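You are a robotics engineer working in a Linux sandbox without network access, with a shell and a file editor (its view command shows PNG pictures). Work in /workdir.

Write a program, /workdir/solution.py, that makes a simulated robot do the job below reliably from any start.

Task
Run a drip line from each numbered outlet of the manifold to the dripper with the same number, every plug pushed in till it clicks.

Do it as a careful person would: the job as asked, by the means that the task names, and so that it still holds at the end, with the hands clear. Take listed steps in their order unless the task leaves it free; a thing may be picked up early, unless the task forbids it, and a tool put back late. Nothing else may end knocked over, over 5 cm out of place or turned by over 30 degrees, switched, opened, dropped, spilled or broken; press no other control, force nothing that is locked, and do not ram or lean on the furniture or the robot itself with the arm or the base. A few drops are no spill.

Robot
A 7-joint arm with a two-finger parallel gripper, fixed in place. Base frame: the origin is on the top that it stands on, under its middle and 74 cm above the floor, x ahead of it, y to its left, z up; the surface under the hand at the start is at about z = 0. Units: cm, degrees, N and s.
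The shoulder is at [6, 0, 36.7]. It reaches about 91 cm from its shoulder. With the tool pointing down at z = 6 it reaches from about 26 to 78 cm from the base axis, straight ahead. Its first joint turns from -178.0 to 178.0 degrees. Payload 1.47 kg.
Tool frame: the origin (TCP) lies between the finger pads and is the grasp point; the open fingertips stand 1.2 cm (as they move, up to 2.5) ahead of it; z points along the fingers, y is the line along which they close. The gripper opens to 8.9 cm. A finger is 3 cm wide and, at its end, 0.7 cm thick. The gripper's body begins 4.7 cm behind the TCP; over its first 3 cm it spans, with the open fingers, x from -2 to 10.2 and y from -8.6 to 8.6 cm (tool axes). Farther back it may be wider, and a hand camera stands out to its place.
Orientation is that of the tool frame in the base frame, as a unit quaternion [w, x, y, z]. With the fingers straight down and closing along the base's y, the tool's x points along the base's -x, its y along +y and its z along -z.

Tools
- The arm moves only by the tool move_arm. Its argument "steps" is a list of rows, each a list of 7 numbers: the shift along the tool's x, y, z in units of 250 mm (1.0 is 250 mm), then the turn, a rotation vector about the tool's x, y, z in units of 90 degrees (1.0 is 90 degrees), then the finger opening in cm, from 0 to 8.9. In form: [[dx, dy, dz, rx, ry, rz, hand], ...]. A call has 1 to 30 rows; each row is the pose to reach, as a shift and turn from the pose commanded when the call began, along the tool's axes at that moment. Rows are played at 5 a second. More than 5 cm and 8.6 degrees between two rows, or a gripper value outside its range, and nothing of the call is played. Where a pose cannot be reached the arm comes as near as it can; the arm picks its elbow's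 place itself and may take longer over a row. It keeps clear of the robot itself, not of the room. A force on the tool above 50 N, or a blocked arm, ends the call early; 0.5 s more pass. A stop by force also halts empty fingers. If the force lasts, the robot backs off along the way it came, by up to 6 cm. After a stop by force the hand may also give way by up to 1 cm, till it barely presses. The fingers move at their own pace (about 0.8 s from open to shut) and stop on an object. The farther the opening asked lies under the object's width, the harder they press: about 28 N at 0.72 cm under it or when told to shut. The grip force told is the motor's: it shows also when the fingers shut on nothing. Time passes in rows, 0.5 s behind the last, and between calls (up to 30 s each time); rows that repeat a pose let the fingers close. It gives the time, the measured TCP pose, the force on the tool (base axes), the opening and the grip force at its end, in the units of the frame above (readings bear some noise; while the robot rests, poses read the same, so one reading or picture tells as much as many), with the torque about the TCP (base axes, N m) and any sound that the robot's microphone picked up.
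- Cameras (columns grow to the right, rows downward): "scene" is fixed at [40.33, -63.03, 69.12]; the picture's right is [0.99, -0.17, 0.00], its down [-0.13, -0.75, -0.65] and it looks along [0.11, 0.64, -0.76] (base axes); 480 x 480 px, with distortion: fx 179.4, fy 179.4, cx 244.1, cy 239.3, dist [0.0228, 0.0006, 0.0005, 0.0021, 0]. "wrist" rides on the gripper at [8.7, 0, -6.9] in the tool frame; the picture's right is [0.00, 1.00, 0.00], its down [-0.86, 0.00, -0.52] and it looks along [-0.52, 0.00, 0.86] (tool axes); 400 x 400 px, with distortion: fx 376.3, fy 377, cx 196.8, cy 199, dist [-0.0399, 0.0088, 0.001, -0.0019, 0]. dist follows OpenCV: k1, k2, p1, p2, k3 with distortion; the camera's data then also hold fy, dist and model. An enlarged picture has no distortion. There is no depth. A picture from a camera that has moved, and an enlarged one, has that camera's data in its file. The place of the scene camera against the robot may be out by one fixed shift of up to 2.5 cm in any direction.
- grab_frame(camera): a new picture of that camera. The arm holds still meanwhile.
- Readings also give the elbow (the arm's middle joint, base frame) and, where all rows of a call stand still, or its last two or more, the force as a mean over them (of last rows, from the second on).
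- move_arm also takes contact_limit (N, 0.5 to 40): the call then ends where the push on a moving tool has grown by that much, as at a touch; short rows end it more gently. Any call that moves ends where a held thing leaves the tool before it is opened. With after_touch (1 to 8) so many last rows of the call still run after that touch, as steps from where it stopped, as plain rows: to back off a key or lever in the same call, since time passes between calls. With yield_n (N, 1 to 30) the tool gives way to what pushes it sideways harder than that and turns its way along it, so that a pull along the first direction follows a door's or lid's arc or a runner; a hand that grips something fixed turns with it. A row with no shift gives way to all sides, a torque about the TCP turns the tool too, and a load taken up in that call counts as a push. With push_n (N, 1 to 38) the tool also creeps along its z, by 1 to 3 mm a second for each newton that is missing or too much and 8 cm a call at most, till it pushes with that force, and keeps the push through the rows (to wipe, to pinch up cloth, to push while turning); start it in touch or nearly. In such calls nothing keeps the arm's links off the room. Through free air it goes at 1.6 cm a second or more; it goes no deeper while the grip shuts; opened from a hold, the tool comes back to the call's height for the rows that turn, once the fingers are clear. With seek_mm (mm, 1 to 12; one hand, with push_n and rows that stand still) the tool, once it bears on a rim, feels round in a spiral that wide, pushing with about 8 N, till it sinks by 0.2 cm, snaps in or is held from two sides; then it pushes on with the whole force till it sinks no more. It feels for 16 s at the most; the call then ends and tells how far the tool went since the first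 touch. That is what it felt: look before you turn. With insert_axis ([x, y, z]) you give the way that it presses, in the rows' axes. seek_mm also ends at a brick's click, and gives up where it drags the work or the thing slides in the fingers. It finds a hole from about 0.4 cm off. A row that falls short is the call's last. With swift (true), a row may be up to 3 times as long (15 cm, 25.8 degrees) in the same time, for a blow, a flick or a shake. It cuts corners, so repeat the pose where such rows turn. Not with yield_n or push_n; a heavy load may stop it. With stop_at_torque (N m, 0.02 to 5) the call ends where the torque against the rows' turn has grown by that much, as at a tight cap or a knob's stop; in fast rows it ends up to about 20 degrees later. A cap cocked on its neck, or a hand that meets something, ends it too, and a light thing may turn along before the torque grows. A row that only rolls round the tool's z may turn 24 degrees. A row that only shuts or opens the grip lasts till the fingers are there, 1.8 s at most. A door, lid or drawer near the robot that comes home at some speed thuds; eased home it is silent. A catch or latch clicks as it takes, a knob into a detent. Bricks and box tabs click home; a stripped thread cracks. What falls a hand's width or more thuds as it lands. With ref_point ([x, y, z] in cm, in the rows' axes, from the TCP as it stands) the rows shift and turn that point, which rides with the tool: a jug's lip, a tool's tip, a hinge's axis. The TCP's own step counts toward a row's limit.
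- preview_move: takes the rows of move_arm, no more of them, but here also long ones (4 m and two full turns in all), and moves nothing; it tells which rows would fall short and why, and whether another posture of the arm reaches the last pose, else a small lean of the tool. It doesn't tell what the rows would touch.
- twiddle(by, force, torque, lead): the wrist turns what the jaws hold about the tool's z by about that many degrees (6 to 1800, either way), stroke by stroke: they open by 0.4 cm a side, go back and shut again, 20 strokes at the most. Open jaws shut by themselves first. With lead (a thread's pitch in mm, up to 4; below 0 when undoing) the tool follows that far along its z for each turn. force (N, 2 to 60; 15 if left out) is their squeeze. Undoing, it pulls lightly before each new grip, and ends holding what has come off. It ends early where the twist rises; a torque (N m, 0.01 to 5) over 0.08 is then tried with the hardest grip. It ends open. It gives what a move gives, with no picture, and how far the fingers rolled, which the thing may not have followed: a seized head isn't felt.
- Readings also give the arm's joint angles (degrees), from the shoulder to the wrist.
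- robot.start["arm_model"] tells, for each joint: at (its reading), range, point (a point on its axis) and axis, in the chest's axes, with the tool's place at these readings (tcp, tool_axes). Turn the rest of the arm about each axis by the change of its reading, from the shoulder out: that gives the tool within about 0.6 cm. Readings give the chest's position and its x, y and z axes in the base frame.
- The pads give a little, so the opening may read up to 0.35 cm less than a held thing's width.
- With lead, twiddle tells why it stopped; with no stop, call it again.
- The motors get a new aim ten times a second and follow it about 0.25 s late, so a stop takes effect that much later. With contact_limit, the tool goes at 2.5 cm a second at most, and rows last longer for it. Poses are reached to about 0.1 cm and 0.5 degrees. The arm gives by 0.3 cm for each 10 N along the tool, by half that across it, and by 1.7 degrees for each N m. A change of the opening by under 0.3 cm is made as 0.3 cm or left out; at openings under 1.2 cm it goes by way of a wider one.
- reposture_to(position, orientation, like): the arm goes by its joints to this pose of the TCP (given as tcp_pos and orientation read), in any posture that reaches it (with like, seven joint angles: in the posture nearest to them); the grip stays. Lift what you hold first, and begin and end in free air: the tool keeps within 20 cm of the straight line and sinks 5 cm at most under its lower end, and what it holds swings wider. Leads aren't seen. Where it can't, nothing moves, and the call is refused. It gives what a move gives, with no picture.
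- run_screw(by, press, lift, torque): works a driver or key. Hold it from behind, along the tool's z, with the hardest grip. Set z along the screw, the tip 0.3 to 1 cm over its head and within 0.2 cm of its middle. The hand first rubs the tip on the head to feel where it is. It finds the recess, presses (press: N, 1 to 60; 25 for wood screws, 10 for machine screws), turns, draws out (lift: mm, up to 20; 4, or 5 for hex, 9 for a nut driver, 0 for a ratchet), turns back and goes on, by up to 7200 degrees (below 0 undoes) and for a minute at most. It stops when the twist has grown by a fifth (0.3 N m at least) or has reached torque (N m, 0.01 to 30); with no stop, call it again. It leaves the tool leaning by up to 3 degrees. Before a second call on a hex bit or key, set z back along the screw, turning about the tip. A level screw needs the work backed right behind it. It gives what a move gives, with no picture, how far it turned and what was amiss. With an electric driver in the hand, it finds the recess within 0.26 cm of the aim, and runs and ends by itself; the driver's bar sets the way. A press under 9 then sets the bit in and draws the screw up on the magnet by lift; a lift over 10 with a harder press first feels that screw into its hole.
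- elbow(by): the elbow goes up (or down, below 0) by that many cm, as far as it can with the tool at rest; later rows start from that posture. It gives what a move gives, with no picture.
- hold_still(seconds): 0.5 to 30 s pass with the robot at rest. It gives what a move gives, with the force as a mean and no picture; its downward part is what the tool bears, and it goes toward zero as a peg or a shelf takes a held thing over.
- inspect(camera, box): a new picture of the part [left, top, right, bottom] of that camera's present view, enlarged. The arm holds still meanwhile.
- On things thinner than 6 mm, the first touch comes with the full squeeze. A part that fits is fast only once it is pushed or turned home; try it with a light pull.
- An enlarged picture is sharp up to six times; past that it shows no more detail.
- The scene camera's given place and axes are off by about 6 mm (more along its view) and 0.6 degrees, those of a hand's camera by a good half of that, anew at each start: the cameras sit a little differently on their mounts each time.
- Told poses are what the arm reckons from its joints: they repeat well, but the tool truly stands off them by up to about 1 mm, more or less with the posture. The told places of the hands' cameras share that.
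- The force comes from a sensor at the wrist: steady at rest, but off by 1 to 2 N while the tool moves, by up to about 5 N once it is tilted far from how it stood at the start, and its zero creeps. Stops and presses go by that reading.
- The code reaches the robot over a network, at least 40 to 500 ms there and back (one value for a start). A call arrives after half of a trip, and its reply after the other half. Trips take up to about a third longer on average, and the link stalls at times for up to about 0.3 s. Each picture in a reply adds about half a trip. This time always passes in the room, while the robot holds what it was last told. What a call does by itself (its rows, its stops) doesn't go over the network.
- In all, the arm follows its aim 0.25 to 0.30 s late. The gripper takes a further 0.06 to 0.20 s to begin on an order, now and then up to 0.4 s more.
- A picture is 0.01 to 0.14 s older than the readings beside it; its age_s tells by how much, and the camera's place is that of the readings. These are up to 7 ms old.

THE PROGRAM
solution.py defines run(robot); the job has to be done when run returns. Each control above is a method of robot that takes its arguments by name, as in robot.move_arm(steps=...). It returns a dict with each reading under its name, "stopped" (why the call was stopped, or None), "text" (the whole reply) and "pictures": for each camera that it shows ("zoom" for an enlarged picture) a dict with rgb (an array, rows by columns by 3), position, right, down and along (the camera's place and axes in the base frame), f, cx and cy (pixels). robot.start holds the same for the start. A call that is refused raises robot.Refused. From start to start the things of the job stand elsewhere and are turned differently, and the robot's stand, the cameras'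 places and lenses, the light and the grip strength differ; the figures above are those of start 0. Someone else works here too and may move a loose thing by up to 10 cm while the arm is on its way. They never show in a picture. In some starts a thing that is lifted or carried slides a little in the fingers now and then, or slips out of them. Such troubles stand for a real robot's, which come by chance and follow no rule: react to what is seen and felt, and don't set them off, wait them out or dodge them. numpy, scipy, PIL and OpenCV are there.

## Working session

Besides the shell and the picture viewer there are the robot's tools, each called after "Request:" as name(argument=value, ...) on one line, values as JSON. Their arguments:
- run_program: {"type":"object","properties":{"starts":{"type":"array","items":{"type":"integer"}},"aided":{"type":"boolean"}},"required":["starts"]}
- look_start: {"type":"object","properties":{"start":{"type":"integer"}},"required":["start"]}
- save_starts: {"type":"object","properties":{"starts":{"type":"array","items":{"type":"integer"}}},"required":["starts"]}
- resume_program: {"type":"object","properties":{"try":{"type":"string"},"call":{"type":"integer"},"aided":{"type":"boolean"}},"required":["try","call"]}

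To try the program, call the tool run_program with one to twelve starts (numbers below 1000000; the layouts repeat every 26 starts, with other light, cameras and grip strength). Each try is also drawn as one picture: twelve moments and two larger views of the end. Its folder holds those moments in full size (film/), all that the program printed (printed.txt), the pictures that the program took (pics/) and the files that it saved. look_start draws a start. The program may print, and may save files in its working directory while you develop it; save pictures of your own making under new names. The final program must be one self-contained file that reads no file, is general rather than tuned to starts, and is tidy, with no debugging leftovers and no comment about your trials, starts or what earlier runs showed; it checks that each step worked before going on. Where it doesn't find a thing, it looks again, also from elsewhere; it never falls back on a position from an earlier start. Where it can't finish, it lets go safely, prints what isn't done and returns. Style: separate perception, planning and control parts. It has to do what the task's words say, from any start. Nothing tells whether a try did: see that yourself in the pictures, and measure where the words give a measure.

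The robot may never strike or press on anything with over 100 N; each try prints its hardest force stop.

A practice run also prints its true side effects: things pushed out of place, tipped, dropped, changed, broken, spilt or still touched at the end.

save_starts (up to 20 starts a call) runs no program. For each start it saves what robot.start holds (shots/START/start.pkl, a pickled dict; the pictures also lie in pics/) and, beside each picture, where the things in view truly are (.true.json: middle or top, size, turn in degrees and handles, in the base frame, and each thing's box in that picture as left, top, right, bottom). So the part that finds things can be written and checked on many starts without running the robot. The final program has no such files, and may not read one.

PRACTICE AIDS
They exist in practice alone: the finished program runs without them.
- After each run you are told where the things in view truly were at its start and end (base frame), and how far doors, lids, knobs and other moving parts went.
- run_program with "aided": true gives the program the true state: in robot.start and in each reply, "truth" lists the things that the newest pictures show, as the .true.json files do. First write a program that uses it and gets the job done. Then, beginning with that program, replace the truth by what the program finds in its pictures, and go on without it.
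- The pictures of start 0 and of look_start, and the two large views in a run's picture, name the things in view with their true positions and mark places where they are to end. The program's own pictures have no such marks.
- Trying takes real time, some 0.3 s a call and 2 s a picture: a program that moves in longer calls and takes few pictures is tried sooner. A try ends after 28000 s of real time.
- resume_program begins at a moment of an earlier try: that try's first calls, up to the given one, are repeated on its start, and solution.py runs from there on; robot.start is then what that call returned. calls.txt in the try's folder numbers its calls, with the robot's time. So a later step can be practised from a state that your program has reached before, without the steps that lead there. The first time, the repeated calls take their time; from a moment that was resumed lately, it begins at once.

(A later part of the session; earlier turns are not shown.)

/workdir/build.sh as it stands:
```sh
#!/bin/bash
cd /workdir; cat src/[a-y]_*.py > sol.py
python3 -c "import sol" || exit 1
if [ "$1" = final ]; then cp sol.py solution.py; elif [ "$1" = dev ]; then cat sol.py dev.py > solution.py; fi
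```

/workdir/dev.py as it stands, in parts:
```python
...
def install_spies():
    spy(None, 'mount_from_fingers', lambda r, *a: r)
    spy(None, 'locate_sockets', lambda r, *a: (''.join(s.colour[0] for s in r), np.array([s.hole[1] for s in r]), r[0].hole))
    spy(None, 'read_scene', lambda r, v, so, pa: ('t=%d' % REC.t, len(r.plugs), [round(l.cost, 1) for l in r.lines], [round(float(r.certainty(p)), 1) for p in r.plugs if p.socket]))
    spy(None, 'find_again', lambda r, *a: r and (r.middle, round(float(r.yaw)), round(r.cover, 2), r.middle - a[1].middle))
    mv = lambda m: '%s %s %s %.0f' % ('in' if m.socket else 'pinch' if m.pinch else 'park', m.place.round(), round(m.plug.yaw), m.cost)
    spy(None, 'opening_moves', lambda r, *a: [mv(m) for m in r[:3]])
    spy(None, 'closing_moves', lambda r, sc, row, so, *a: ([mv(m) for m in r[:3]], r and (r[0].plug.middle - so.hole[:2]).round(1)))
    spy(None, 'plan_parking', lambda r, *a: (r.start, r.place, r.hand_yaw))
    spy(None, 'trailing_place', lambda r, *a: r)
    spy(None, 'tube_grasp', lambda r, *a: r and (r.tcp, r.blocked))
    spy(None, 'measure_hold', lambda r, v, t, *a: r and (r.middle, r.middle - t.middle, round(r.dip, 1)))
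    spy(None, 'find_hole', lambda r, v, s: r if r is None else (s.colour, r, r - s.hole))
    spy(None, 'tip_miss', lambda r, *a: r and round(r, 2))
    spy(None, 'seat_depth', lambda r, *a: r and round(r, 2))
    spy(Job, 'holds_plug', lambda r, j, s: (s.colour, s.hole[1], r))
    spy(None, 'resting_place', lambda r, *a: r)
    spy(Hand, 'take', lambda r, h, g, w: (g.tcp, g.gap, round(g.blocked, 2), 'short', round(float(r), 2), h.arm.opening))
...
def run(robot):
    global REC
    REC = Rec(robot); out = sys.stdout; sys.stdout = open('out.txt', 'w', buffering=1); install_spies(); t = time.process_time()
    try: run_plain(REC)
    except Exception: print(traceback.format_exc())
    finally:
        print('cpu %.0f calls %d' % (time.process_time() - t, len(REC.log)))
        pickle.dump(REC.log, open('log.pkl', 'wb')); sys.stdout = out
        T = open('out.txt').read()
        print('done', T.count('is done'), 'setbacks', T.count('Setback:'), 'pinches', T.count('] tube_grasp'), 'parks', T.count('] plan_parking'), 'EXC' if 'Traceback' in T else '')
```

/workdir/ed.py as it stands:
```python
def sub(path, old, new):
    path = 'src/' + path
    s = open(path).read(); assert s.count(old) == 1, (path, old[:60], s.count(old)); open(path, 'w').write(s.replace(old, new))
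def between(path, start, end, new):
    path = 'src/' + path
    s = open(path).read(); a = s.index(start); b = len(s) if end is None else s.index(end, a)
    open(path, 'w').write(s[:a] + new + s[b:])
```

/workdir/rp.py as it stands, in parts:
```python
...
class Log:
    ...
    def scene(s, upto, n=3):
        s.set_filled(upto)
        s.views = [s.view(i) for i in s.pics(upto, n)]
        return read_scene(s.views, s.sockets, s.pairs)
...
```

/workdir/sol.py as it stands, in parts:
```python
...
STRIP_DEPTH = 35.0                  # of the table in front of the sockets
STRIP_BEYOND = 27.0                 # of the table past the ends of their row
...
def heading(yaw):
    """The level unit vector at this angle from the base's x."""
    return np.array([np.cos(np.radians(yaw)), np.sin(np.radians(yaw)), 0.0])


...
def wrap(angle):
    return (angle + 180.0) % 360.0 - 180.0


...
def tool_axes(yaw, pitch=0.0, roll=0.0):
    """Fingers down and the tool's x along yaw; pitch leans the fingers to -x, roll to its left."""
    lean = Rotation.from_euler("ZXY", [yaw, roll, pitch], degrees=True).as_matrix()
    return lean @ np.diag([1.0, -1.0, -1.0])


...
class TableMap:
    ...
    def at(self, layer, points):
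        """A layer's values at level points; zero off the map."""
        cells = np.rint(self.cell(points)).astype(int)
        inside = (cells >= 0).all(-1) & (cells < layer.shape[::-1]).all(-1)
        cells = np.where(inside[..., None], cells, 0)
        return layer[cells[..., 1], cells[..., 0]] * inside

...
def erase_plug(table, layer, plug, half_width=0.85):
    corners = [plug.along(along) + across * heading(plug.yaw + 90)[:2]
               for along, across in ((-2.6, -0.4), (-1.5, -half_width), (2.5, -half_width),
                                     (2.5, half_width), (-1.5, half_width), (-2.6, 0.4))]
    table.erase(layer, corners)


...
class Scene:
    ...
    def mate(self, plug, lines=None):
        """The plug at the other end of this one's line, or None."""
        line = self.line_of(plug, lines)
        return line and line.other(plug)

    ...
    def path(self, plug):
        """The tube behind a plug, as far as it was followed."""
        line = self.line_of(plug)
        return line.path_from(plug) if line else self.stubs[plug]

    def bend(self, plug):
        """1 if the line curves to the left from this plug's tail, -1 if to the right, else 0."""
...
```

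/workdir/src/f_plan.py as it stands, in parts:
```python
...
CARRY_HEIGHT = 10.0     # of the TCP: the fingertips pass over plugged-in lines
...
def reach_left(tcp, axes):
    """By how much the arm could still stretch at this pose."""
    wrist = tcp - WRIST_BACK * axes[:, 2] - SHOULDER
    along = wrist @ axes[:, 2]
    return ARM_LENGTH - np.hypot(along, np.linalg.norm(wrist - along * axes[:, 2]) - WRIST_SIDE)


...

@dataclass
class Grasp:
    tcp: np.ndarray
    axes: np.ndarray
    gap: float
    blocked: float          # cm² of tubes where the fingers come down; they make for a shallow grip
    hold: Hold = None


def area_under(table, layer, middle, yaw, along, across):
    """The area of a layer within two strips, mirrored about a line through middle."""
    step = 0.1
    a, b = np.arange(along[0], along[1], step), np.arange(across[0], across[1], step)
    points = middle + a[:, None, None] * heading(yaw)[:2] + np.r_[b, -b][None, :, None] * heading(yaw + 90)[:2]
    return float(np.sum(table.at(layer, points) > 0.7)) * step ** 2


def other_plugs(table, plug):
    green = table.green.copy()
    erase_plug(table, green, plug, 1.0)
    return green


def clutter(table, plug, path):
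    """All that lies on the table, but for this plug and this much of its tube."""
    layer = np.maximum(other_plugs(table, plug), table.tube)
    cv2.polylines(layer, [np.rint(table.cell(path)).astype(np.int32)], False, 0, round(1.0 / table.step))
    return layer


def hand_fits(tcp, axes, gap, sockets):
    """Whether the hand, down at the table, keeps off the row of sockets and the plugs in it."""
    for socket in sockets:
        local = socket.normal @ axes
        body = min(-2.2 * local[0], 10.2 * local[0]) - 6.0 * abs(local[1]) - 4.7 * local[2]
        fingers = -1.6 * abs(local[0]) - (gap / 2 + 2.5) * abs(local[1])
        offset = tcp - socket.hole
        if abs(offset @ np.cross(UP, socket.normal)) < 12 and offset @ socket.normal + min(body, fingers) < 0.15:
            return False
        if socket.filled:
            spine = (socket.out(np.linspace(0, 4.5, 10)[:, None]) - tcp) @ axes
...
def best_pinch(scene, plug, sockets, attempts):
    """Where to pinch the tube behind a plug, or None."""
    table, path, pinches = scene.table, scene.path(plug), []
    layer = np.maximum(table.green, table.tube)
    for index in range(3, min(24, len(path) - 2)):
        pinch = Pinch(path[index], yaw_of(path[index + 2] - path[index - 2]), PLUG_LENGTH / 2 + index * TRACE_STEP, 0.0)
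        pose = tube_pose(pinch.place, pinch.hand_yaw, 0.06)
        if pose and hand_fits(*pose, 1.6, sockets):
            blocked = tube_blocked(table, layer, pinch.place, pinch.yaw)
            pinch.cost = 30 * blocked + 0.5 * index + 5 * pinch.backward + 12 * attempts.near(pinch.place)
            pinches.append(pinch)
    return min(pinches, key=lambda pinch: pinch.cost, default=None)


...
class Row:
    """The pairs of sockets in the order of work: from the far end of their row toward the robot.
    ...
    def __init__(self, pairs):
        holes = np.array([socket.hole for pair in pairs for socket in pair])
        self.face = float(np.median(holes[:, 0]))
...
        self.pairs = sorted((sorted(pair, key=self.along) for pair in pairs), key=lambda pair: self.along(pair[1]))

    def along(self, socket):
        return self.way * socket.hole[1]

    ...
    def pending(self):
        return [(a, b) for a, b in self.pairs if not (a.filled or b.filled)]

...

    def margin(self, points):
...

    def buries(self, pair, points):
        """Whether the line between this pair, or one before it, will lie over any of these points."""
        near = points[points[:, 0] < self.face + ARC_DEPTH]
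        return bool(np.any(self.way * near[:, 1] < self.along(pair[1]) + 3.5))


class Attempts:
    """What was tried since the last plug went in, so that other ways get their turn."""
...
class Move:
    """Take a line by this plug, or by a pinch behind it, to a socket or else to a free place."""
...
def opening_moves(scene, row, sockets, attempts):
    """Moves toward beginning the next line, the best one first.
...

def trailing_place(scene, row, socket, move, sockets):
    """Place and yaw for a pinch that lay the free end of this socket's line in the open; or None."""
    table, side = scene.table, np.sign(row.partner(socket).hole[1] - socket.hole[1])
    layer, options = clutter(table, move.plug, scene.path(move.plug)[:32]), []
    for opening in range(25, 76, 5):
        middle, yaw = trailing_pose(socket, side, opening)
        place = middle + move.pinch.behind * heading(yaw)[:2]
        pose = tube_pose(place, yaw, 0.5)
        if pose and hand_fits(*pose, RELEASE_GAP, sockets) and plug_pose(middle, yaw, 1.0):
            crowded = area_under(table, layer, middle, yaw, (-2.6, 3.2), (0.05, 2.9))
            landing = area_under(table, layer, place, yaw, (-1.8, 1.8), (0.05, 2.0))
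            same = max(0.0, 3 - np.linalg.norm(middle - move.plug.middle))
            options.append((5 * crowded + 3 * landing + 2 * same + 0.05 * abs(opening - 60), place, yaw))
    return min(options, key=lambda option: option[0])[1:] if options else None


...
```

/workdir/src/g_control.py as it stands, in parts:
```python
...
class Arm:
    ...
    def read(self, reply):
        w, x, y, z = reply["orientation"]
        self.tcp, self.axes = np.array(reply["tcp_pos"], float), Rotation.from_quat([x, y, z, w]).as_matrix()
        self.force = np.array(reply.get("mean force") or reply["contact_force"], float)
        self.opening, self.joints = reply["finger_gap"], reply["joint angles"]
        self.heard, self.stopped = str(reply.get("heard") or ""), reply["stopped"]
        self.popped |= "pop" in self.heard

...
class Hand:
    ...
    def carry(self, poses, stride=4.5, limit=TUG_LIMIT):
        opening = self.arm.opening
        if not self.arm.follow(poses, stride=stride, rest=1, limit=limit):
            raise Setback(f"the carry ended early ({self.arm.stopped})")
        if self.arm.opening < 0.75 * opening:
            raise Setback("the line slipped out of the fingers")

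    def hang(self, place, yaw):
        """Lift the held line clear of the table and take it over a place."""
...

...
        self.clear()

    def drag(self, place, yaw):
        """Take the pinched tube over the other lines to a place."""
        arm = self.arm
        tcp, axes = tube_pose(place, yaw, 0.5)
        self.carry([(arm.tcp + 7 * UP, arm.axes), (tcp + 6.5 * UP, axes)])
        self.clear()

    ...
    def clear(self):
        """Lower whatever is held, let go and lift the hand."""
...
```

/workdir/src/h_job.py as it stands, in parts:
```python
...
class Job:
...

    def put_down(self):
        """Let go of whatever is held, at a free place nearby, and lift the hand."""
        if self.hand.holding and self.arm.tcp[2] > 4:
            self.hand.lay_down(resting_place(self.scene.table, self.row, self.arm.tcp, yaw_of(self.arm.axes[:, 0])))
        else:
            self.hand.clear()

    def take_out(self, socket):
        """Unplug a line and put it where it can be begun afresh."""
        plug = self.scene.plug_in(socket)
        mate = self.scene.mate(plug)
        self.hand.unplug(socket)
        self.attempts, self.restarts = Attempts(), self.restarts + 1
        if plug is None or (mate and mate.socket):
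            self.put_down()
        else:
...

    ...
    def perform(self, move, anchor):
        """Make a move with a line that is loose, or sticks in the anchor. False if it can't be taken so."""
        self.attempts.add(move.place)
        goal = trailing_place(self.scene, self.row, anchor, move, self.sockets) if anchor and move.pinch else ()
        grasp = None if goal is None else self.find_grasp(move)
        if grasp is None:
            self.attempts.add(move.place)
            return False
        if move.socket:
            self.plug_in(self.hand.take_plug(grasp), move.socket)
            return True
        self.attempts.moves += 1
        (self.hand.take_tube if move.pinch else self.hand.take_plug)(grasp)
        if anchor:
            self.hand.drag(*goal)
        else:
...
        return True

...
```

```bash
cd /workdir && python3 - <<'EOF'
from ed import *
between('f_plan.py','def parking_place','def trailing_place','''@dataclass
class Parking:
    """The hand hangs a line over start, comes down slantwise and lets go at place."""
    start: np.ndarray
    place: np.ndarray
    hand_yaw: float


def plan_parking(scene, row, move):
    """How to lay a loose line down so that it is in nobody's way, with its plugs a little apart.

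    A line that hangs by a plug would land wide open, and one that hangs by its tube with the plugs
    together; the slant makes up for either.
    """
    table, side, pinch = scene.table, scene.bend(move.plug), move.pinch
    hand_yaw = 100 * np.sign(pinch.hand_yaw) if pinch and pinch.backward else 0.0
    yaw = wrap(hand_yaw + 180) if hand_yaw else 0.0
    legs = np.array([heading(yaw)[:2], heading(yaw + 90)[:2]])
    behind = pinch.behind if pinch else 1.0
    slant = np.array([0, 15 * (side or -row.way)] if pinch else [-7, -4 * side]) @ legs
    width = np.arange(-10.0 if side <= 0 else -4.0, 10.1 if side >= 0 else 4.1)
    shape = np.array(list(product(np.arange(-4.0, 21.1) - behind, width))) @ legs
    layer = clutter(table, move.plug, scene.path(move.plug))
    if scene.mate(move.plug):
        erase_plug(table, layer, scene.mate(move.plug), 1.0)
    layer = cv2.blur(np.maximum(layer * (layer > 0.5), 1 - table.open), (9, 9))

    def cost(place):
        points = place + shape
        buried = sum((30 if index == 0 else 2) * row.buries(pair, points) for index, pair in enumerate(row.pending()))
        off_table = 0.3 * np.sum(row.margin(points) < 1) + 5 * max(0.0, 4 - row.margin(place + slant))
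        stretched = max(0.0, 4 - reach_left(np.r_[place, 3.0], tool_axes(0)))
        return (1.5 * table.at(layer, points).sum() + buried + off_table + 10 * stretched
                + 0.2 * abs(place[0] - behind - row.face - 11) + 0.02 * np.linalg.norm(place - move.plug.middle))

    grid = product(row.face + behind + np.arange(7, 26, 2), np.arange(row.low - 24, row.high + 25))
    place = min((np.array(place) for place in grid if row.way * place[1] >= row.along(row.pairs[0][0])), key=cost)
    return Parking(place + slant, place, hand_yaw)


''')
sub('f_plan.py','''        self.way = 1 if holes[:, 1].min() + holes[:, 1].max() < 0 else -1
''','''        self.low, self.high = holes[:, 1].min(), holes[:, 1].max()
        self.way = 1 if self.low + self.high < 0 else -1
''')
sub('f_plan.py','''    def buries(self''','''    def margin(self, points):
        """How far level points lie inside the strip of table in front of the sockets."""
        x, y = points[..., 0] - self.face, points[..., 1]
        return np.min([x, STRIP_DEPTH - x, y - self.low + STRIP_BEYOND, self.high + STRIP_BEYOND - y], axis=0)

    def buries(self''')
sub('f_plan.py','30 * blocked + 0.4 * index','30 * blocked + 0.5 * index')
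between('g_control.py','    def park(','    def drag(','''    def park(self, parking):
        """Lay the held loose line down."""
        self.hang(parking.start, parking.hand_yaw)
        self.carry([(np.r_[parking.place, CARRY_HEIGHT], tool_axes(parking.hand_yaw))], stride=1.5, limit=None)
        self.clear()

''')
between('h_job.py','    def put_aside','    def put_down','')
sub('h_job.py','self.put_aside(Move(plug, 0.0))','self.hand.park(plan_parking(self.scene, self.row, Move(plug, 0.0)))')
sub('h_job.py','self.put_aside(move)','self.hand.park(plan_parking(self.scene, self.row, move))')
s=open('dev.py').read().replace("'parking_place', lambda r, *a: r)","'plan_parking', lambda r, *a: (r.start, r.place, r.hand_yaw))").replace('] parking_place','] plan_parking'); open('dev.py','w').write(s)
EOF
./build.sh dev; awk 'length>120{print FILENAME":"FNR": "length}' src/*.py; cat > t13.py <<'EOF'
from rp import *
for a in sys.argv[1:]:
    d,i=a.split(':'); L=Log(d); sc=L.scene(int(i)); row=Row(L.pairs)
    for mv in [m for m in opening_moves(sc,row,L.sockets,Attempts()) if not m.socket][:2]:
        print(a,mv.place.round(),mv.pinch and round(mv.pinch.behind,1), sc.bend(mv.plug), plan_parking(sc,row,mv))
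EOF
python3 t13.py 021_start26:267 021_start26:393 021_start27:221 021_start27:32 021_start37:61
```

```text
021_start26:267 [43. 27.] 12.8 1 Parking(start=array([57.53, 44.1 ]), place=array([57.53, 29.1 ]), hand_yaw=0.0)
021_start26:267 [40. 29.] 13.6 -1 Parking(start=array([58.28, 27.1 ]), place=array([58.28, 42.1 ]), hand_yaw=0.0)
021_start26:393 [44. 22.] 4.5 -1 Parking(start=array([44.51, 34.5 ]), place=array([59.28, 37.1 ]), hand_yaw=np.float64(100.0))
021_start26:393 [45. 25.] 4.5 1 Parking(start=array([36.51, 35.71]), place=array([51.28, 33.1 ]), hand_yaw=np.float64(-100.0))
021_start27:221 [37. -3.] 4.5 1 Parking(start=array([47.25, 10.98]), place=array([47.25, -4.02]), hand_yaw=0.0)
021_start27:221 [38.  2.] 5.3 -1 Parking(start=array([50.  , 21.98]), place=array([50.  , 36.98]), hand_yaw=0.0)
021_start27:32 [ 42. -45.] None 1 Parking(start=array([36.7 , 19.98]), place=array([43.7 , 23.98]), hand_yaw=0.0)
021_start27:32 [ 37. -23.] None -1 Parking(start=array([36.7 , 33.98]), place=array([43.7 , 29.98]), hand_yaw=0.0)
021_start37:61 [36. 25.] None -1 Parking(start=array([ 36.74, -11.98]), place=array([ 43.74, -15.98]), hand_yaw=0.0)
021_start37:61 [39. 21.] None 1 Parking(start=array([ 36.74, -25.98]), place=array([ 43.74, -21.98]), hand_yaw=0.0)
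```

```bash
cd /workdir && rm -rf src_v021 && cp -r src src_v021 && ./build.sh final && wc -l solution.py
```

```text
1886 solution.py
```

Request:
run_program(starts=[1001,1002,1003,1004,1005,1006,1007,1008,1009,1010,1011,1012])

```text
start 1001: the program ran to its end; ended at 898 s after 371 calls; force stops 0; side effects: none; picture: runs/023_start1001/film.png
truly, at the start (base frame, cm): drip line middle [49.9, -47.4, 0.3]; drip line middle [52.7, -36.9, 0.3]; drip line middle [48.8, -25.4, 0.3]; drip line plug middle [37.6, -22.1, 0.7], turned 61.0 degrees; drip line plug middle [40.0, -17.7, 0.7], turned 61.0 degrees; drip line middle [47.1, -14.1, 0.3]; drip line plug middle [36.0, -10.5, 0.7], turned 60.0 degrees; drip line plug middle [38.5, -6.2, 0.7], turned 60.0 degrees; drip line middle [57.0, -6.3, 0.3]; drip line plug middle [45.8, -3.0, 0.7], turned 61.0 degrees; drip line plug middle [48.3, 1.4, 0.7], turned 61.0 degrees
truly, at the end (base frame, cm): drip line middle [42.3, -42.3, 2.3]; drip line middle [41.9, -2.4, 3.1]; drip line plug middle [32.7, -15.8, 4.5], turned 91.0 degrees; drip line plug middle [32.7, 11.0, 4.5], turned 90.0 degrees; drip line middle [41.7, -11.2, 3.1]; drip line plug middle [32.8, 2.9, 4.5], turned 87.0 degrees; drip line middle [42.4, -32.6, 2.4]; drip line plug middle [32.7, -20.4, 4.5], turned 89.0 degrees; drip line middle [41.4, -19.6, 3.1]; drip line plug middle [32.7, -5.0, 4.5], turned 88.0 degrees
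The line with the yellow number is done.
The line with the white number is done.
The line with the red number is done.
The line with the blue number is done.
The line with the green number is done.

start 1002: the program ran to its end; ended at 1132 s after 398 calls; force stops 0; side effects: none; picture: runs/023_start1002/film.png
truly, at the start (base frame, cm): drip line middle [51.2, -38.8, 0.9]; drip line plug middle [50.7, -52.1, 0.7], turned 163.0 degrees; drip line plug middle [39.0, -43.8, 0.8], turned 129.0 degrees; drip line middle [53.7, -36.6, 0.3]; drip line plug middle [41.8, -37.2, 0.7], turned 78.0 degrees; drip line plug middle [43.5, -30.1, 0.7], turned 70.0 degrees; drip line middle [55.2, -20.7, 0.3]; drip line plug middle [43.9, -23.7, 0.7], turned 92.0 degrees; drip line plug middle [43.6, -18.7, 0.7], turned 92.0 degrees; drip line middle [46.6, -14.3, 0.3]; drip line plug middle [34.5, -14.8, 0.7], turned 68.0 degrees; drip line plug middle [36.4, -10.2, 0.7], turned 68.0 degrees; drip line middle [54.5, 2.4, 0.3]; drip line plug middle [42.8, 3.3, 0.7], turned 73.0 degrees; drip line plug middle [44.2, 8.1, 0.7], turned 73.0 degrees
truly, at the end (base frame, cm): drip line middle [41.7, -6.0, 3.1]; drip line plug middle [32.7, -19.9, 4.5], turned 93.0 degrees; drip line plug middle [32.7, 8.0, 4.5], turned 89.0 degrees; drip line middle [42.0, 2.6, 3.1]; drip line plug middle [32.8, -10.7, 4.5], turned 92.0 degrees; drip line plug middle [32.7, 16.0, 4.5], turned 88.0 degrees; drip line middle [42.3, -37.3, 2.4]; drip line plug middle [32.9, -49.9, 4.5], turned 93.0 degrees; drip line plug middle [32.8, -24.7, 4.5], turned 88.0 degrees; drip line middle [42.3, -27.3, 2.5]; drip line plug middle [32.7, -40.0, 4.5], turned 91.0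 degrees; drip line plug middle [32.8, -15.5, 4.5], turned 88.0 degrees; drip line middle [41.4, -14.7, 3.1]; drip line plug middle [32.7, -29.1, 4.5], turned 93.0 degrees; drip line plug middle [32.8, -0.1, 4.5], turned 87.0 degrees
Setback: no line could be taken.
The line with the yellow number is done.
The line with the white number is done.
The line with the red number is done.
The line with the blue number is done.
The line with the green number is done.

start 1003: the program ran to its end; ended at 834 s after 374 calls; force stops 0; side effects: none; picture: runs/023_start1003/film.png
truly, at the start (base frame, cm): drip line middle [45.5, 5.8, 0.3]; drip line plug middle [33.9, 7.3, 0.7], turned 70.0 degrees; drip line plug middle [35.6, 12.0, 0.7], turned 70.0 degrees; drip line middle [49.8, 18.2, 0.3]; drip line plug middle [38.1, 18.9, 0.7], turned 74.0 degrees; drip line plug middle [39.4, 23.7, 0.7], turned 74.0 degrees; drip line middle [50.2, 40.9, 0.3]; drip line plug middle [42.5, 32.0, 0.7], turned 127.0 degrees; drip line plug middle [39.5, 36.0, 0.7], turned 127.0 degrees; drip line middle [46.2, 57.9, 0.5]; drip line plug middle [40.7, 47.3, 0.8], turned 140.0 degrees; drip line plug middle [35.8, 52.1, 0.7], turned 131.0 degrees; drip line middle [48.8, 53.9, 0.6]; drip line plug middle [37.5, 57.9, 1.1], turned 58.0 degrees; drip line plug middle [41.6, 63.4, 0.8], turned 49.0 degrees
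truly, at the end (base frame, cm): drip line middle [42.4, 27.5, 2.9]; drip line plug middle [32.7, 15.1, 4.5], turned 92.0 degrees; drip line plug middle [32.7, 39.6, 4.5], turned 89.0 degrees; drip line middle [41.3, 40.5, 3.0]; drip line plug middle [32.8, 25.9, 4.5], turned 93.0 degrees; drip line plug middle [32.7, 55.0, 4.5], turned 89.0 degrees; drip line middle [41.8, 57.7, 2.8]; drip line plug middle [32.7, 44.2, 4.5], turned 91.0 degrees; drip line plug middle [32.7, 71.0, 4.5], turned 89.0 degrees; drip line middle [42.4, 17.8, 3.1]; drip line plug middle [32.7, 5.1, 4.5], turned 92.0 degrees; drip line plug middle [32.7, 30.3, 4.5], turned 88.0 degrees; drip line middle [41.7, 49.0, 2.8]; drip line plug middle [32.7, 35.1, 4.5], turned 93.0 degrees; drip line plug middle [32.7, 62.9, 4.5], turned 88.0 degrees
The line with the green number is done.
The line with the blue number is done.
The line with the red number is done.
The line with the white number is done.
The line with the yellow number is done.

start 1004: the program ran to its end; ended at 989 s after 396 calls; force stops 0; side effects: none; picture: runs/023_start1004/film.png
truly, at the start (base frame, cm): drip line middle [46.1, -60.6, 0.3]; drip line plug middle [34.7, -58.0, 0.7], turned 65.0 degrees; drip line plug middle [36.8, -53.5, 0.7], turned 65.0 degrees; drip line middle [51.8, -41.8, 0.5]; drip line plug middle [40.8, -45.7, 0.7], turned 97.0 degrees; drip line plug middle [40.0, -40.8, 0.7], turned 98.0 degrees; drip line middle [56.8, -36.7, 0.5]; drip line plug middle [46.3, -32.4, 0.8], turned 54.0 degrees; drip line plug middle [47.9, -29.0, 0.7], turned 60.0 degrees; drip line middle [56.5, -26.2, 0.3]; drip line plug middle [45.1, -23.4, 0.7], turned 64.0 degrees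; drip line plug middle [47.3, -18.9, 0.7], turned 64.0 degrees; drip line middle [47.3, -14.2, 0.3]; drip line plug middle [35.6, -12.7, 0.7], turned 69.0 degrees; drip line plug middle [37.4, -8.0, 0.7], turned 69.0 degrees
truly, at the end (base frame, cm): drip line middle [42.0, -7.5, 3.1]; drip line plug middle [32.7, -20.8, 4.5], turned 91.0 degrees; drip line plug middle [32.7, 6.0, 4.5], turned 88.0 degrees; drip line middle [41.4, -24.6, 3.1]; drip line plug middle [32.7, -10.1, 4.5], turned 88.0 degrees; drip line middle [41.7, -16.1, 3.1]; drip line plug middle [32.7, -29.9, 4.5], turned 92.0 degrees; drip line plug middle [32.8, -2.1, 4.5], turned 87.0 degrees; drip line middle [42.2, -47.1, 2.4]; drip line middle [42.4, -37.7, 2.4]; drip line plug middle [32.8, -25.5, 4.5], turned 88.0 degrees
The line with the yellow number is done.
The line with the white number is done.
The line with the red number is done.
The line with the blue number is done.
The line with the green number is done.

start 1005: the program ran to its end; ended at 967 s after 391 calls; force stops 0; side effects: none; picture: runs/023_start1005/film.png
truly, at the start (base frame, cm): drip line middle [63.5, -47.2, 0.3]; drip line middle [45.8, -43.9, 0.3]; drip line middle [52.2, -26.8, 0.3]; drip line middle [54.7, -11.2, 0.3]; drip line plug middle [44.8, -17.4, 0.7], turned 110.0 degrees; drip line plug middle [43.1, -12.7, 0.7], turned 110.0 degrees; drip line middle [60.8, -1.4, 0.3]; drip line plug middle [49.1, -1.8, 0.7], turned 80.0 degrees; drip line plug middle [49.9, 3.1, 0.7], turned 80.0 degrees
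truly, at the end (base frame, cm): drip line middle [42.1, -2.4, 3.0]; drip line plug middle [32.8, 10.9, 4.5], turned 88.0 degrees; drip line middle [42.1, -42.3, 2.4]; drip line middle [41.4, -19.6, 3.1]; drip line plug middle [32.7, -5.1, 4.5], turned 88.0 degrees; drip line middle [42.4, -32.7, 2.3]; drip line middle [41.7, -10.9, 3.1]; drip line plug middle [32.7, 3.0, 4.5], turned 90.0 degrees
The line with the yellow number is done.
The line with the white number is done.
The line with the red number is done.
The line with the blue number is done.
The line with the green number is done.

start 1006: the program ran to its end; ended at 839 s after 364 calls; force stops 0; side effects: none; picture: runs/023_start1006/film.png
truly, at the start (base frame, cm): drip line middle [57.3, -50.1, 0.3]; drip line middle [46.9, -35.2, 0.3]; drip line middle [47.1, -22.7, 0.3]; drip line plug middle [35.4, -21.6, 0.7], turned 73.0 degrees; drip line plug middle [36.9, -16.9, 0.7], turned 73.0 degrees; drip line middle [54.6, -0.6, 0.3]; drip line plug middle [45.2, -7.6, 0.7], turned 114.0 degrees; drip line plug middle [43.1, -3.0, 0.7], turned 114.0 degrees; drip line middle [49.8, 13.5, 0.3]; drip line plug middle [38.9, 9.1, 0.7], turned 100.0 degrees; drip line plug middle [38.1, 14.0, 0.7], turned 100.0 degrees
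truly, at the end (base frame, cm): drip line middle [42.0, 2.6, 3.1]; drip line plug middle [32.7, -10.8, 4.5], turned 91.0 degrees; drip line plug middle [32.7, 16.0, 4.5], turned 90.0 degrees; drip line middle [42.5, -27.7, 2.4]; drip line plug middle [32.8, -15.5, 4.5], turned 88.0 degrees; drip line middle [42.1, -37.3, 2.4]; drip line middle [41.4, -14.7, 3.1]; drip line plug middle [32.8, -0.1, 4.5], turned 87.0 degrees; drip line middle [41.7, -6.1, 3.1]; drip line plug middle [32.8, -19.9, 4.5], turned 93.0 degrees; drip line plug middle [32.7, 7.9, 4.5], turned 88.0 degrees
The line with the yellow number is done.
The line with the white number is done.
The line with the red number is done.
The line with the blue number is done.
The line with the green number is done.

start 1007: the program ran to its end; ended at 781 s after 360 calls; force stops 0; side effects: none; picture: runs/023_start1007/film.png
truly, at the start (base frame, cm): drip line middle [53.2, 9.8, 0.3]; drip line plug middle [43.0, 3.9, 0.7], turned 108.0 degrees; drip line plug middle [41.5, 8.7, 0.7], turned 108.0 degrees; drip line middle [57.2, 28.5, 0.3]; drip line plug middle [48.0, 21.2, 0.7], turned 116.0 degrees; drip line plug middle [45.8, 25.8, 0.7], turned 115.0 degrees; drip line middle [50.3, 28.3, 0.5]; drip line plug middle [39.3, 24.4, 0.7], turned 94.0 degrees; drip line plug middle [38.9, 29.4, 0.7], turned 94.0 degrees; drip line middle [44.9, 50.9, 0.3]; drip line plug middle [33.3, 49.2, 0.7], turned 86.0 degrees; drip line middle [49.5, 59.0, 0.3]; drip line plug middle [37.9, 57.9, 0.7], turned 83.0 degrees; drip line plug middle [38.5, 62.9, 0.7], turned 83.0 degrees
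truly, at the end (base frame, cm): drip line middle [42.4, 27.5, 2.8]; drip line plug middle [32.8, 15.1, 4.5], turned 92.0 degrees; drip line plug middle [32.7, 39.6, 4.5], turned 89.0 degrees; drip line middle [41.2, 40.4, 3.1]; drip line plug middle [32.7, 25.8, 4.5], turned 91.0 degrees; drip line plug middle [32.7, 55.0, 4.5], turned 89.0 degrees; drip line middle [41.6, 48.9, 2.9]; drip line plug middle [32.7, 35.0, 4.5], turned 91.0 degrees; drip line plug middle [32.7, 63.0, 4.5], turned 89.0 degrees; drip line middle [42.3, 17.8, 3.1]; drip line plug middle [32.7, 5.0, 4.5], turned 90.0 degrees; drip line plug middle [32.7, 30.4, 4.5], turned 89.0 degrees; drip line middle [41.9, 57.8, 2.8]; drip line plug middle [32.8, 44.3, 4.5], turned 92.0 degrees; drip line plug middle [32.7, 71.0, 4.5], turned 89.0 degrees
The line with the green number is done.
The line with the blue number is done.
The line with the red number is done.
The line with the white number is done.
The line with the yellow number is done.

start 1008: the program ran to its end; ended at 883 s after 366 calls; force stops 0; side effects: none; picture: runs/023_start1008/film.png
truly, at the start (base frame, cm): drip line middle [55.2, 2.1, 0.3]; drip line plug middle [43.7, 0.0, 0.7], turned 88.0 degrees; drip line plug middle [43.9, 5.0, 0.7], turned 88.0 degrees; drip line middle [51.4, 12.8, 0.3]; drip line plug middle [40.4, 9.0, 0.7], turned 97.0 degrees; drip line plug middle [39.7, 14.0, 0.7], turned 97.0 degrees; drip line middle [48.7, 21.3, 0.3]; drip line plug middle [36.8, 20.0, 0.7], turned 85.0 degrees; drip line plug middle [37.9, 25.3, 0.7], turned 83.0 degrees; drip line middle [45.6, 33.4, 0.3]; drip line plug middle [34.4, 34.3, 0.7], turned 72.0 degrees; drip line plug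 middle [34.9, 38.9, 0.7], turned 73.0 degrees; drip line middle [58.1, 48.7, 0.3]; drip line plug middle [46.5, 49.8, 0.7], turned 72.0 degrees; drip line plug middle [48.0, 54.5, 0.7], turned 72.0 degrees
truly, at the end (base frame, cm): drip line middle [42.6, 17.4, 2.9]; drip line plug middle [32.8, 5.1, 4.5], turned 92.0 degrees; drip line plug middle [32.8, 29.5, 4.5], turned 88.0 degrees; drip line middle [41.3, 30.5, 3.0]; drip line plug middle [32.7, 15.9, 4.5], turned 93.0 degrees; drip line plug middle [32.7, 45.0, 4.5], turned 88.0 degrees; drip line middle [41.6, 39.1, 2.8]; drip line plug middle [32.7, 25.1, 4.5], turned 92.0 degrees; drip line plug middle [32.7, 53.0, 4.5], turned 88.0 degrees; drip line middle [42.3, 7.7, 3.2]; drip line plug middle [32.7, -5.0, 4.5], turned 91.0 degrees; drip line plug middle [32.7, 20.3, 4.5], turned 88.0 degrees; drip line middle [41.8, 47.6, 2.6]; drip line plug middle [32.7, 34.2, 4.5], turned 91.0 degrees; drip line plug middle [32.7, 61.0, 4.5], turned 89.0 degrees
The line with the green number is done.
The line with the blue number is done.
The line with the red number is done.
The line with the white number is done.
The line with the yellow number is done.

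start 1009: the program ran to its end; ended at 896 s after 376 calls; force stops 0; side effects: none; picture: runs/023_start1009/film.png
truly, at the start (base frame, cm): drip line middle [51.4, -45.2, 0.3]; drip line plug middle [40.7, -49.8, 0.7], turned 101.0 degrees; drip line plug middle [39.7, -44.9, 0.7], turned 101.0 degrees; drip line middle [53.4, -25.8, 0.3]; drip line plug middle [45.0, -34.0, 0.7], turned 122.0 degrees; drip line plug middle [42.4, -29.8, 0.7], turned 122.0 degrees; drip line middle [46.9, -30.0, 1.0]; drip line plug middle [35.3, -29.7, 0.7], turned 74.0 degrees; drip line plug middle [36.6, -24.9, 0.7], turned 75.0 degrees; drip line middle [54.9, -12.2, 0.3]; drip line plug middle [43.2, -11.7, 0.7], turned 75.0 degrees; drip line plug middle [44.5, -6.8, 0.7], turned 75.0 degrees; drip line middle [55.5, 12.6, 0.3]; drip line plug middle [44.7, 8.0, 0.7], turned 101.0 degrees; drip line plug middle [43.8, 12.9, 0.7], turned 101.0 degrees
truly, at the end (base frame, cm): drip line middle [42.2, -37.2, 2.5]; drip line plug middle [32.8, -49.9, 4.5], turned 92.0 degrees; drip line plug middle [32.7, -24.6, 4.5], turned 89.0 degrees; drip line middle [42.0, 2.5, 3.2]; drip line plug middle [32.7, -10.8, 4.5], turned 91.0 degrees; drip line plug middle [32.7, 16.0, 4.5], turned 89.0 degrees; drip line middle [41.4, -14.7, 3.3]; drip line plug middle [32.7, -29.1, 4.5], turned 92.0 degrees; drip line plug middle [32.8, -0.1, 4.5], turned 87.0 degrees; drip line middle [42.4, -27.7, 2.6]; drip line plug middle [32.7, -40.0, 4.5], turned 91.0 degrees; drip line plug middle [32.7, -15.4, 4.5], turned 88.0 degrees; drip line middle [41.7, -5.9, 3.1]; drip line plug middle [32.8, -19.9, 4.5], turned 93.0 degrees; drip line plug middle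 [32.7, 8.0, 4.5], turned 89.0 degrees
The line with the yellow number is done.
The line with the white number is done.
The line with the red number is done.
The line with the blue number is done.
The line with the green number is done.

start 1010: the program ran to its end; ended at 976 s after 384 calls; force stops 0; side effects: none; picture: runs/023_start1010/film.png
truly, at the start (base frame, cm): drip line middle [44.8, 1.8, 0.3]; drip line plug middle [33.1, 1.6, 0.7], turned 78.0 degrees; drip line plug middle [34.1, 6.5, 0.7], turned 78.0 degrees; drip line middle [53.9, 15.2, 0.3]; drip line plug middle [44.1, 8.7, 0.7], turned 111.0 degrees; drip line plug middle [42.3, 13.4, 0.7], turned 111.0 degrees; drip line middle [51.3, 27.2, 0.3]; drip line plug middle [40.2, 23.6, 0.7], turned 96.0 degrees; drip line plug middle [39.7, 28.6, 0.7], turned 96.0 degrees; drip line middle [45.0, 46.5, 0.6]; drip line plug middle [34.0, 42.6, 0.7], turned 99.0 degrees; drip line plug middle [33.7, 45.6, 0.8], turned 105.0 degrees; drip line middle [45.3, 48.6, 0.7]; drip line plug middle [33.5, 50.2, 0.7], turned 67.0 degrees; drip line plug middle [37.1, 58.0, 0.8], turned 53.0 degrees
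truly, at the end (base frame, cm): drip line middle [41.3, 30.4, 3.1]; drip line plug middle [32.7, 15.9, 4.5], turned 91.0 degrees; drip line plug middle [32.7, 45.0, 4.5], turned 88.0 degrees; drip line middle [41.7, 39.0, 2.9]; drip line plug middle [32.7, 25.1, 4.5], turned 91.0 degrees; drip line plug middle [32.7, 52.9, 4.5], turned 87.0 degrees; drip line middle [41.8, 47.6, 2.7]; drip line plug middle [32.7, 34.2, 4.5], turned 91.0 degrees; drip line plug middle [32.7, 61.0, 4.5], turned 89.0 degrees; drip line middle [42.3, 7.8, 3.2]; drip line plug middle [32.7, -5.0, 4.5], turned 91.0 degrees; drip line plug middle [32.7, 20.4, 4.5], turned 90.0 degrees; drip line middle [42.4, 17.3, 3.2]; drip line plug middle [32.7, 29.6, 4.5], turned -91.0 degrees; drip line plug middle [32.7, 5.1, 4.5], turned -89.0 degrees
The line with the green number is done.
The line with the blue number is done.
The line with the red number is done.
The line with the white number is done.
The line with the yellow number is done.

start 1011: the program ran to its end; ended at 1099 s after 415 calls; force stops 0; side effects: none; picture: runs/023_start1011/film.png
truly, at the start (base frame, cm): drip line middle [38.8, -57.6, 0.3]; drip line plug middle [28.2, -52.6, 0.7], turned 52.0 degrees; drip line plug middle [31.3, -48.7, 0.7], turned 52.0 degrees; drip line middle [44.3, -44.6, 0.3]; drip line plug middle [33.5, -39.9, 0.7], turned 54.0 degrees; drip line plug middle [36.5, -35.8, 0.7], turned 54.0 degrees; drip line middle [48.9, -10.5, 0.6]; drip line plug middle [38.5, -15.9, 0.7], turned 105.0 degrees; drip line plug middle [37.3, -11.1, 0.8], turned 105.0 degrees; drip line middle [49.3, -1.8, 0.6]; drip line plug middle [38.2, 1.9, 0.7], turned 59.0 degrees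; drip line plug middle [40.8, 6.3, 0.7], turned 59.0 degrees; drip line middle [49.4, 19.9, 0.3]; drip line plug middle [39.8, 13.2, 0.7], turned 112.0 degrees; drip line plug middle [37.9, 17.9, 0.7], turned 112.0 degrees
truly, at the end (base frame, cm): drip line middle [41.3, -9.6, 3.2]; drip line plug middle [32.7, -24.1, 4.5], turned 93.0 degrees; drip line plug middle [32.7, 5.0, 4.5], turned 89.0 degrees; drip line middle [42.0, 7.5, 3.1]; drip line plug middle [32.7, -5.8, 4.5], turned 91.0 degrees; drip line plug middle [32.8, 20.9, 4.5], turned 88.0 degrees; drip line middle [42.1, -32.3, 2.5]; drip line plug middle [32.7, -45.0, 4.5], turned 91.0 degrees; drip line plug middle [32.7, -19.6, 4.5], turned 89.0 degrees; drip line middle [42.3, -22.5, 2.6]; drip line plug middle [32.7, -10.4, 4.5], turned -91.0 degrees; drip line plug middle [32.7, -34.9, 4.5], turned -88.0 degrees; drip line middle [41.7, -1.2, 3.3]; drip line plug middle [32.7, -15.0, 4.5], turned 91.0 degrees; drip line plug middle [32.7, 12.9, 4.5], turned 88.0 degrees
The line with the yellow number is done.
The line with the white number is done.
The line with the red number is done.
The line with the blue number is done.
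The line with the green number is done.

start 1012: the program ran to its end; ended at 866 s after 371 calls; force stops 0; side effects: none; picture: runs/023_start1012/film.png
truly, at the start (base frame, cm): drip line middle [55.4, -46.5, 0.3]; drip line plug middle [45.8, -53.2, 0.7], turned 112.0 degrees; drip line plug middle [43.9, -48.6, 0.7], turned 112.0 degrees; drip line middle [52.4, -30.4, 0.5]; drip line plug middle [42.2, -36.1, 0.7], turned 108.0 degrees; drip line plug middle [41.0, -31.8, 0.8], turned 110.0 degrees; drip line middle [49.5, -26.2, 0.5]; drip line plug middle [37.7, -25.1, 0.7], turned 73.0 degrees; drip line plug middle [39.4, -20.5, 0.7], turned 74.0 degrees; drip line middle [53.1, -4.7, 0.6]; drip line plug middle [43.6, -11.5, 0.7], turned 113.0 degrees; drip line plug middle [41.5, -6.8, 0.7], turned 112.0 degrees; drip line middle [46.3, -5.0, 0.3]; drip line plug middle [35.2, -9.2, 0.7], turned 98.0 degrees; drip line plug middle [34.8, -4.1, 0.7], turned 99.0 degrees
truly, at the end (base frame, cm): drip line middle [42.3, -42.3, 2.3]; drip line plug middle [32.8, -54.9, 4.5], turned 92.0 degrees; drip line plug middle [32.8, -29.7, 4.5], turned 88.0 degrees; drip line middle [42.1, -2.4, 3.1]; drip line plug middle [32.7, -15.7, 4.5], turned 92.0 degrees; drip line plug middle [32.8, 10.9, 4.5], turned 88.0 degrees; drip line middle [41.7, -11.0, 3.0]; drip line plug middle [32.8, -24.9, 4.5], turned 93.0 degrees; drip line plug middle [32.7, 3.0, 4.5], turned 89.0 degrees; drip line middle [42.4, -32.7, 2.5]; drip line plug middle [32.7, -45.0, 4.5], turned 91.0 degrees; drip line plug middle [32.7, -20.4, 4.4], turned 89.0 degrees; drip line middle [41.4, -19.8, 3.1]; drip line plug middle [32.7, -34.1, 4.5],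 turned 91.0 degrees; drip line plug middle [32.9, -5.1, 4.5], turned 87.0 degrees
The line with the yellow number is done.
The line with the white number is done.
The line with the red number is done.
The line with the blue number is done.
The line with the green number is done.
```

```bash
cd /workdir; ls; ls runs | tail -30; for d in runs/023_start*; do echo $d $(grep -c -i "snap" $d/calls.txt) $(grep -c -i "thud" $d/calls.txt) $(wc -l < $d/calls.txt); done
```

```text
build.sh
cam0.py
dev.py
e1.py
ed.py
exp_hang.py
exp_land.py
exp_pinch.py
fing.pkl
lg.py
lib0.py
lib1.py
mont.py
pics
rp.py
rs.py
runs
shots
so.sh
sol.py
solution.py
src
src_v016
src_v021
start0
stress.py
t1.py
t10.py
t11.py
t12.py
t13.py
t2.pkl
t2.py
t3.py
t4.py
t5.py
t6.py
t7.py
t8.py
t9.py
t_close.py
t_fing.py
t_lab.py
t_map.py
t_reach.py
t_sock.py
t_sock2.py
t_tr.py
t_v.py
v
020_start35
020_start36
020_start39
020_start42
020_start45
020_start46
021_start26
021_start27
021_start30
021_start31
021_start33
021_start37
021_start38
021_start40
021_start41
021_start43
022_start29
022_start45
023_start1001
023_start1002
023_start1003
023_start1004
023_start1005
023_start1006
023_start1007
023_start1008
023_start1009
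023_start1010
023_start1011
023_start1012
runs/023_start1001 0 0 370
runs/023_start1002 0 0 398
runs/023_start1003 0 0 374
runs/023_start1004 0 0 394
runs/023_start1005 0 0 391
runs/023_start1006 0 0 363
runs/023_start1007 0 0 359
runs/023_start1008 0 0 365
runs/023_start1009 0 0 376
runs/023_start1010 0 0 382
runs/023_start1011 0 0 413
runs/023_start1012 0 0 370
```

```bash
cd /workdir; ls runs/023_start1001 runs/023_start1001/film; head -20 runs/023_start1001/calls.txt | cut -c1-250; cat runs/023_start1002/printed.txt
```

```text
runs/023_start1001:
calls.txt
film
film.png
pics
printed.txt
solution.py

runs/023_start1001/film:
00_0s.png
01_23s.png
02_41s.png
03_110s.png
04_171s.png
05_236s.png
06_278s.png
07_374s.png
08_469s.png
09_617s.png
10_727s.png
11_898s.png
1 3.2 s reposture_to
2 4.9 s move_arm
3 5.1 s grab_frame
4 6.8 s move_arm
5 7.0 s grab_frame
6 9.4 s move_arm
7 9.6 s grab_frame
8 11.3 s move_arm
9 11.5 s grab_frame
10 13.2 s move_arm
11 13.3 s grab_frame
12 15.1 s move_arm
13 15.3 s grab_frame
14 17.0 s move_arm
15 17.2 s grab_frame
16 19.1 s move_arm
17 19.3 s grab_frame
18 22.8 s move_arm
19 23.0 s grab_frame
20 24.4 s move_arm
Setback: no line could be taken.
The line with the yellow number is done.
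The line with the white number is done.
The line with the red number is done.
The line with the blue number is done.
The line with the green number is done.
```

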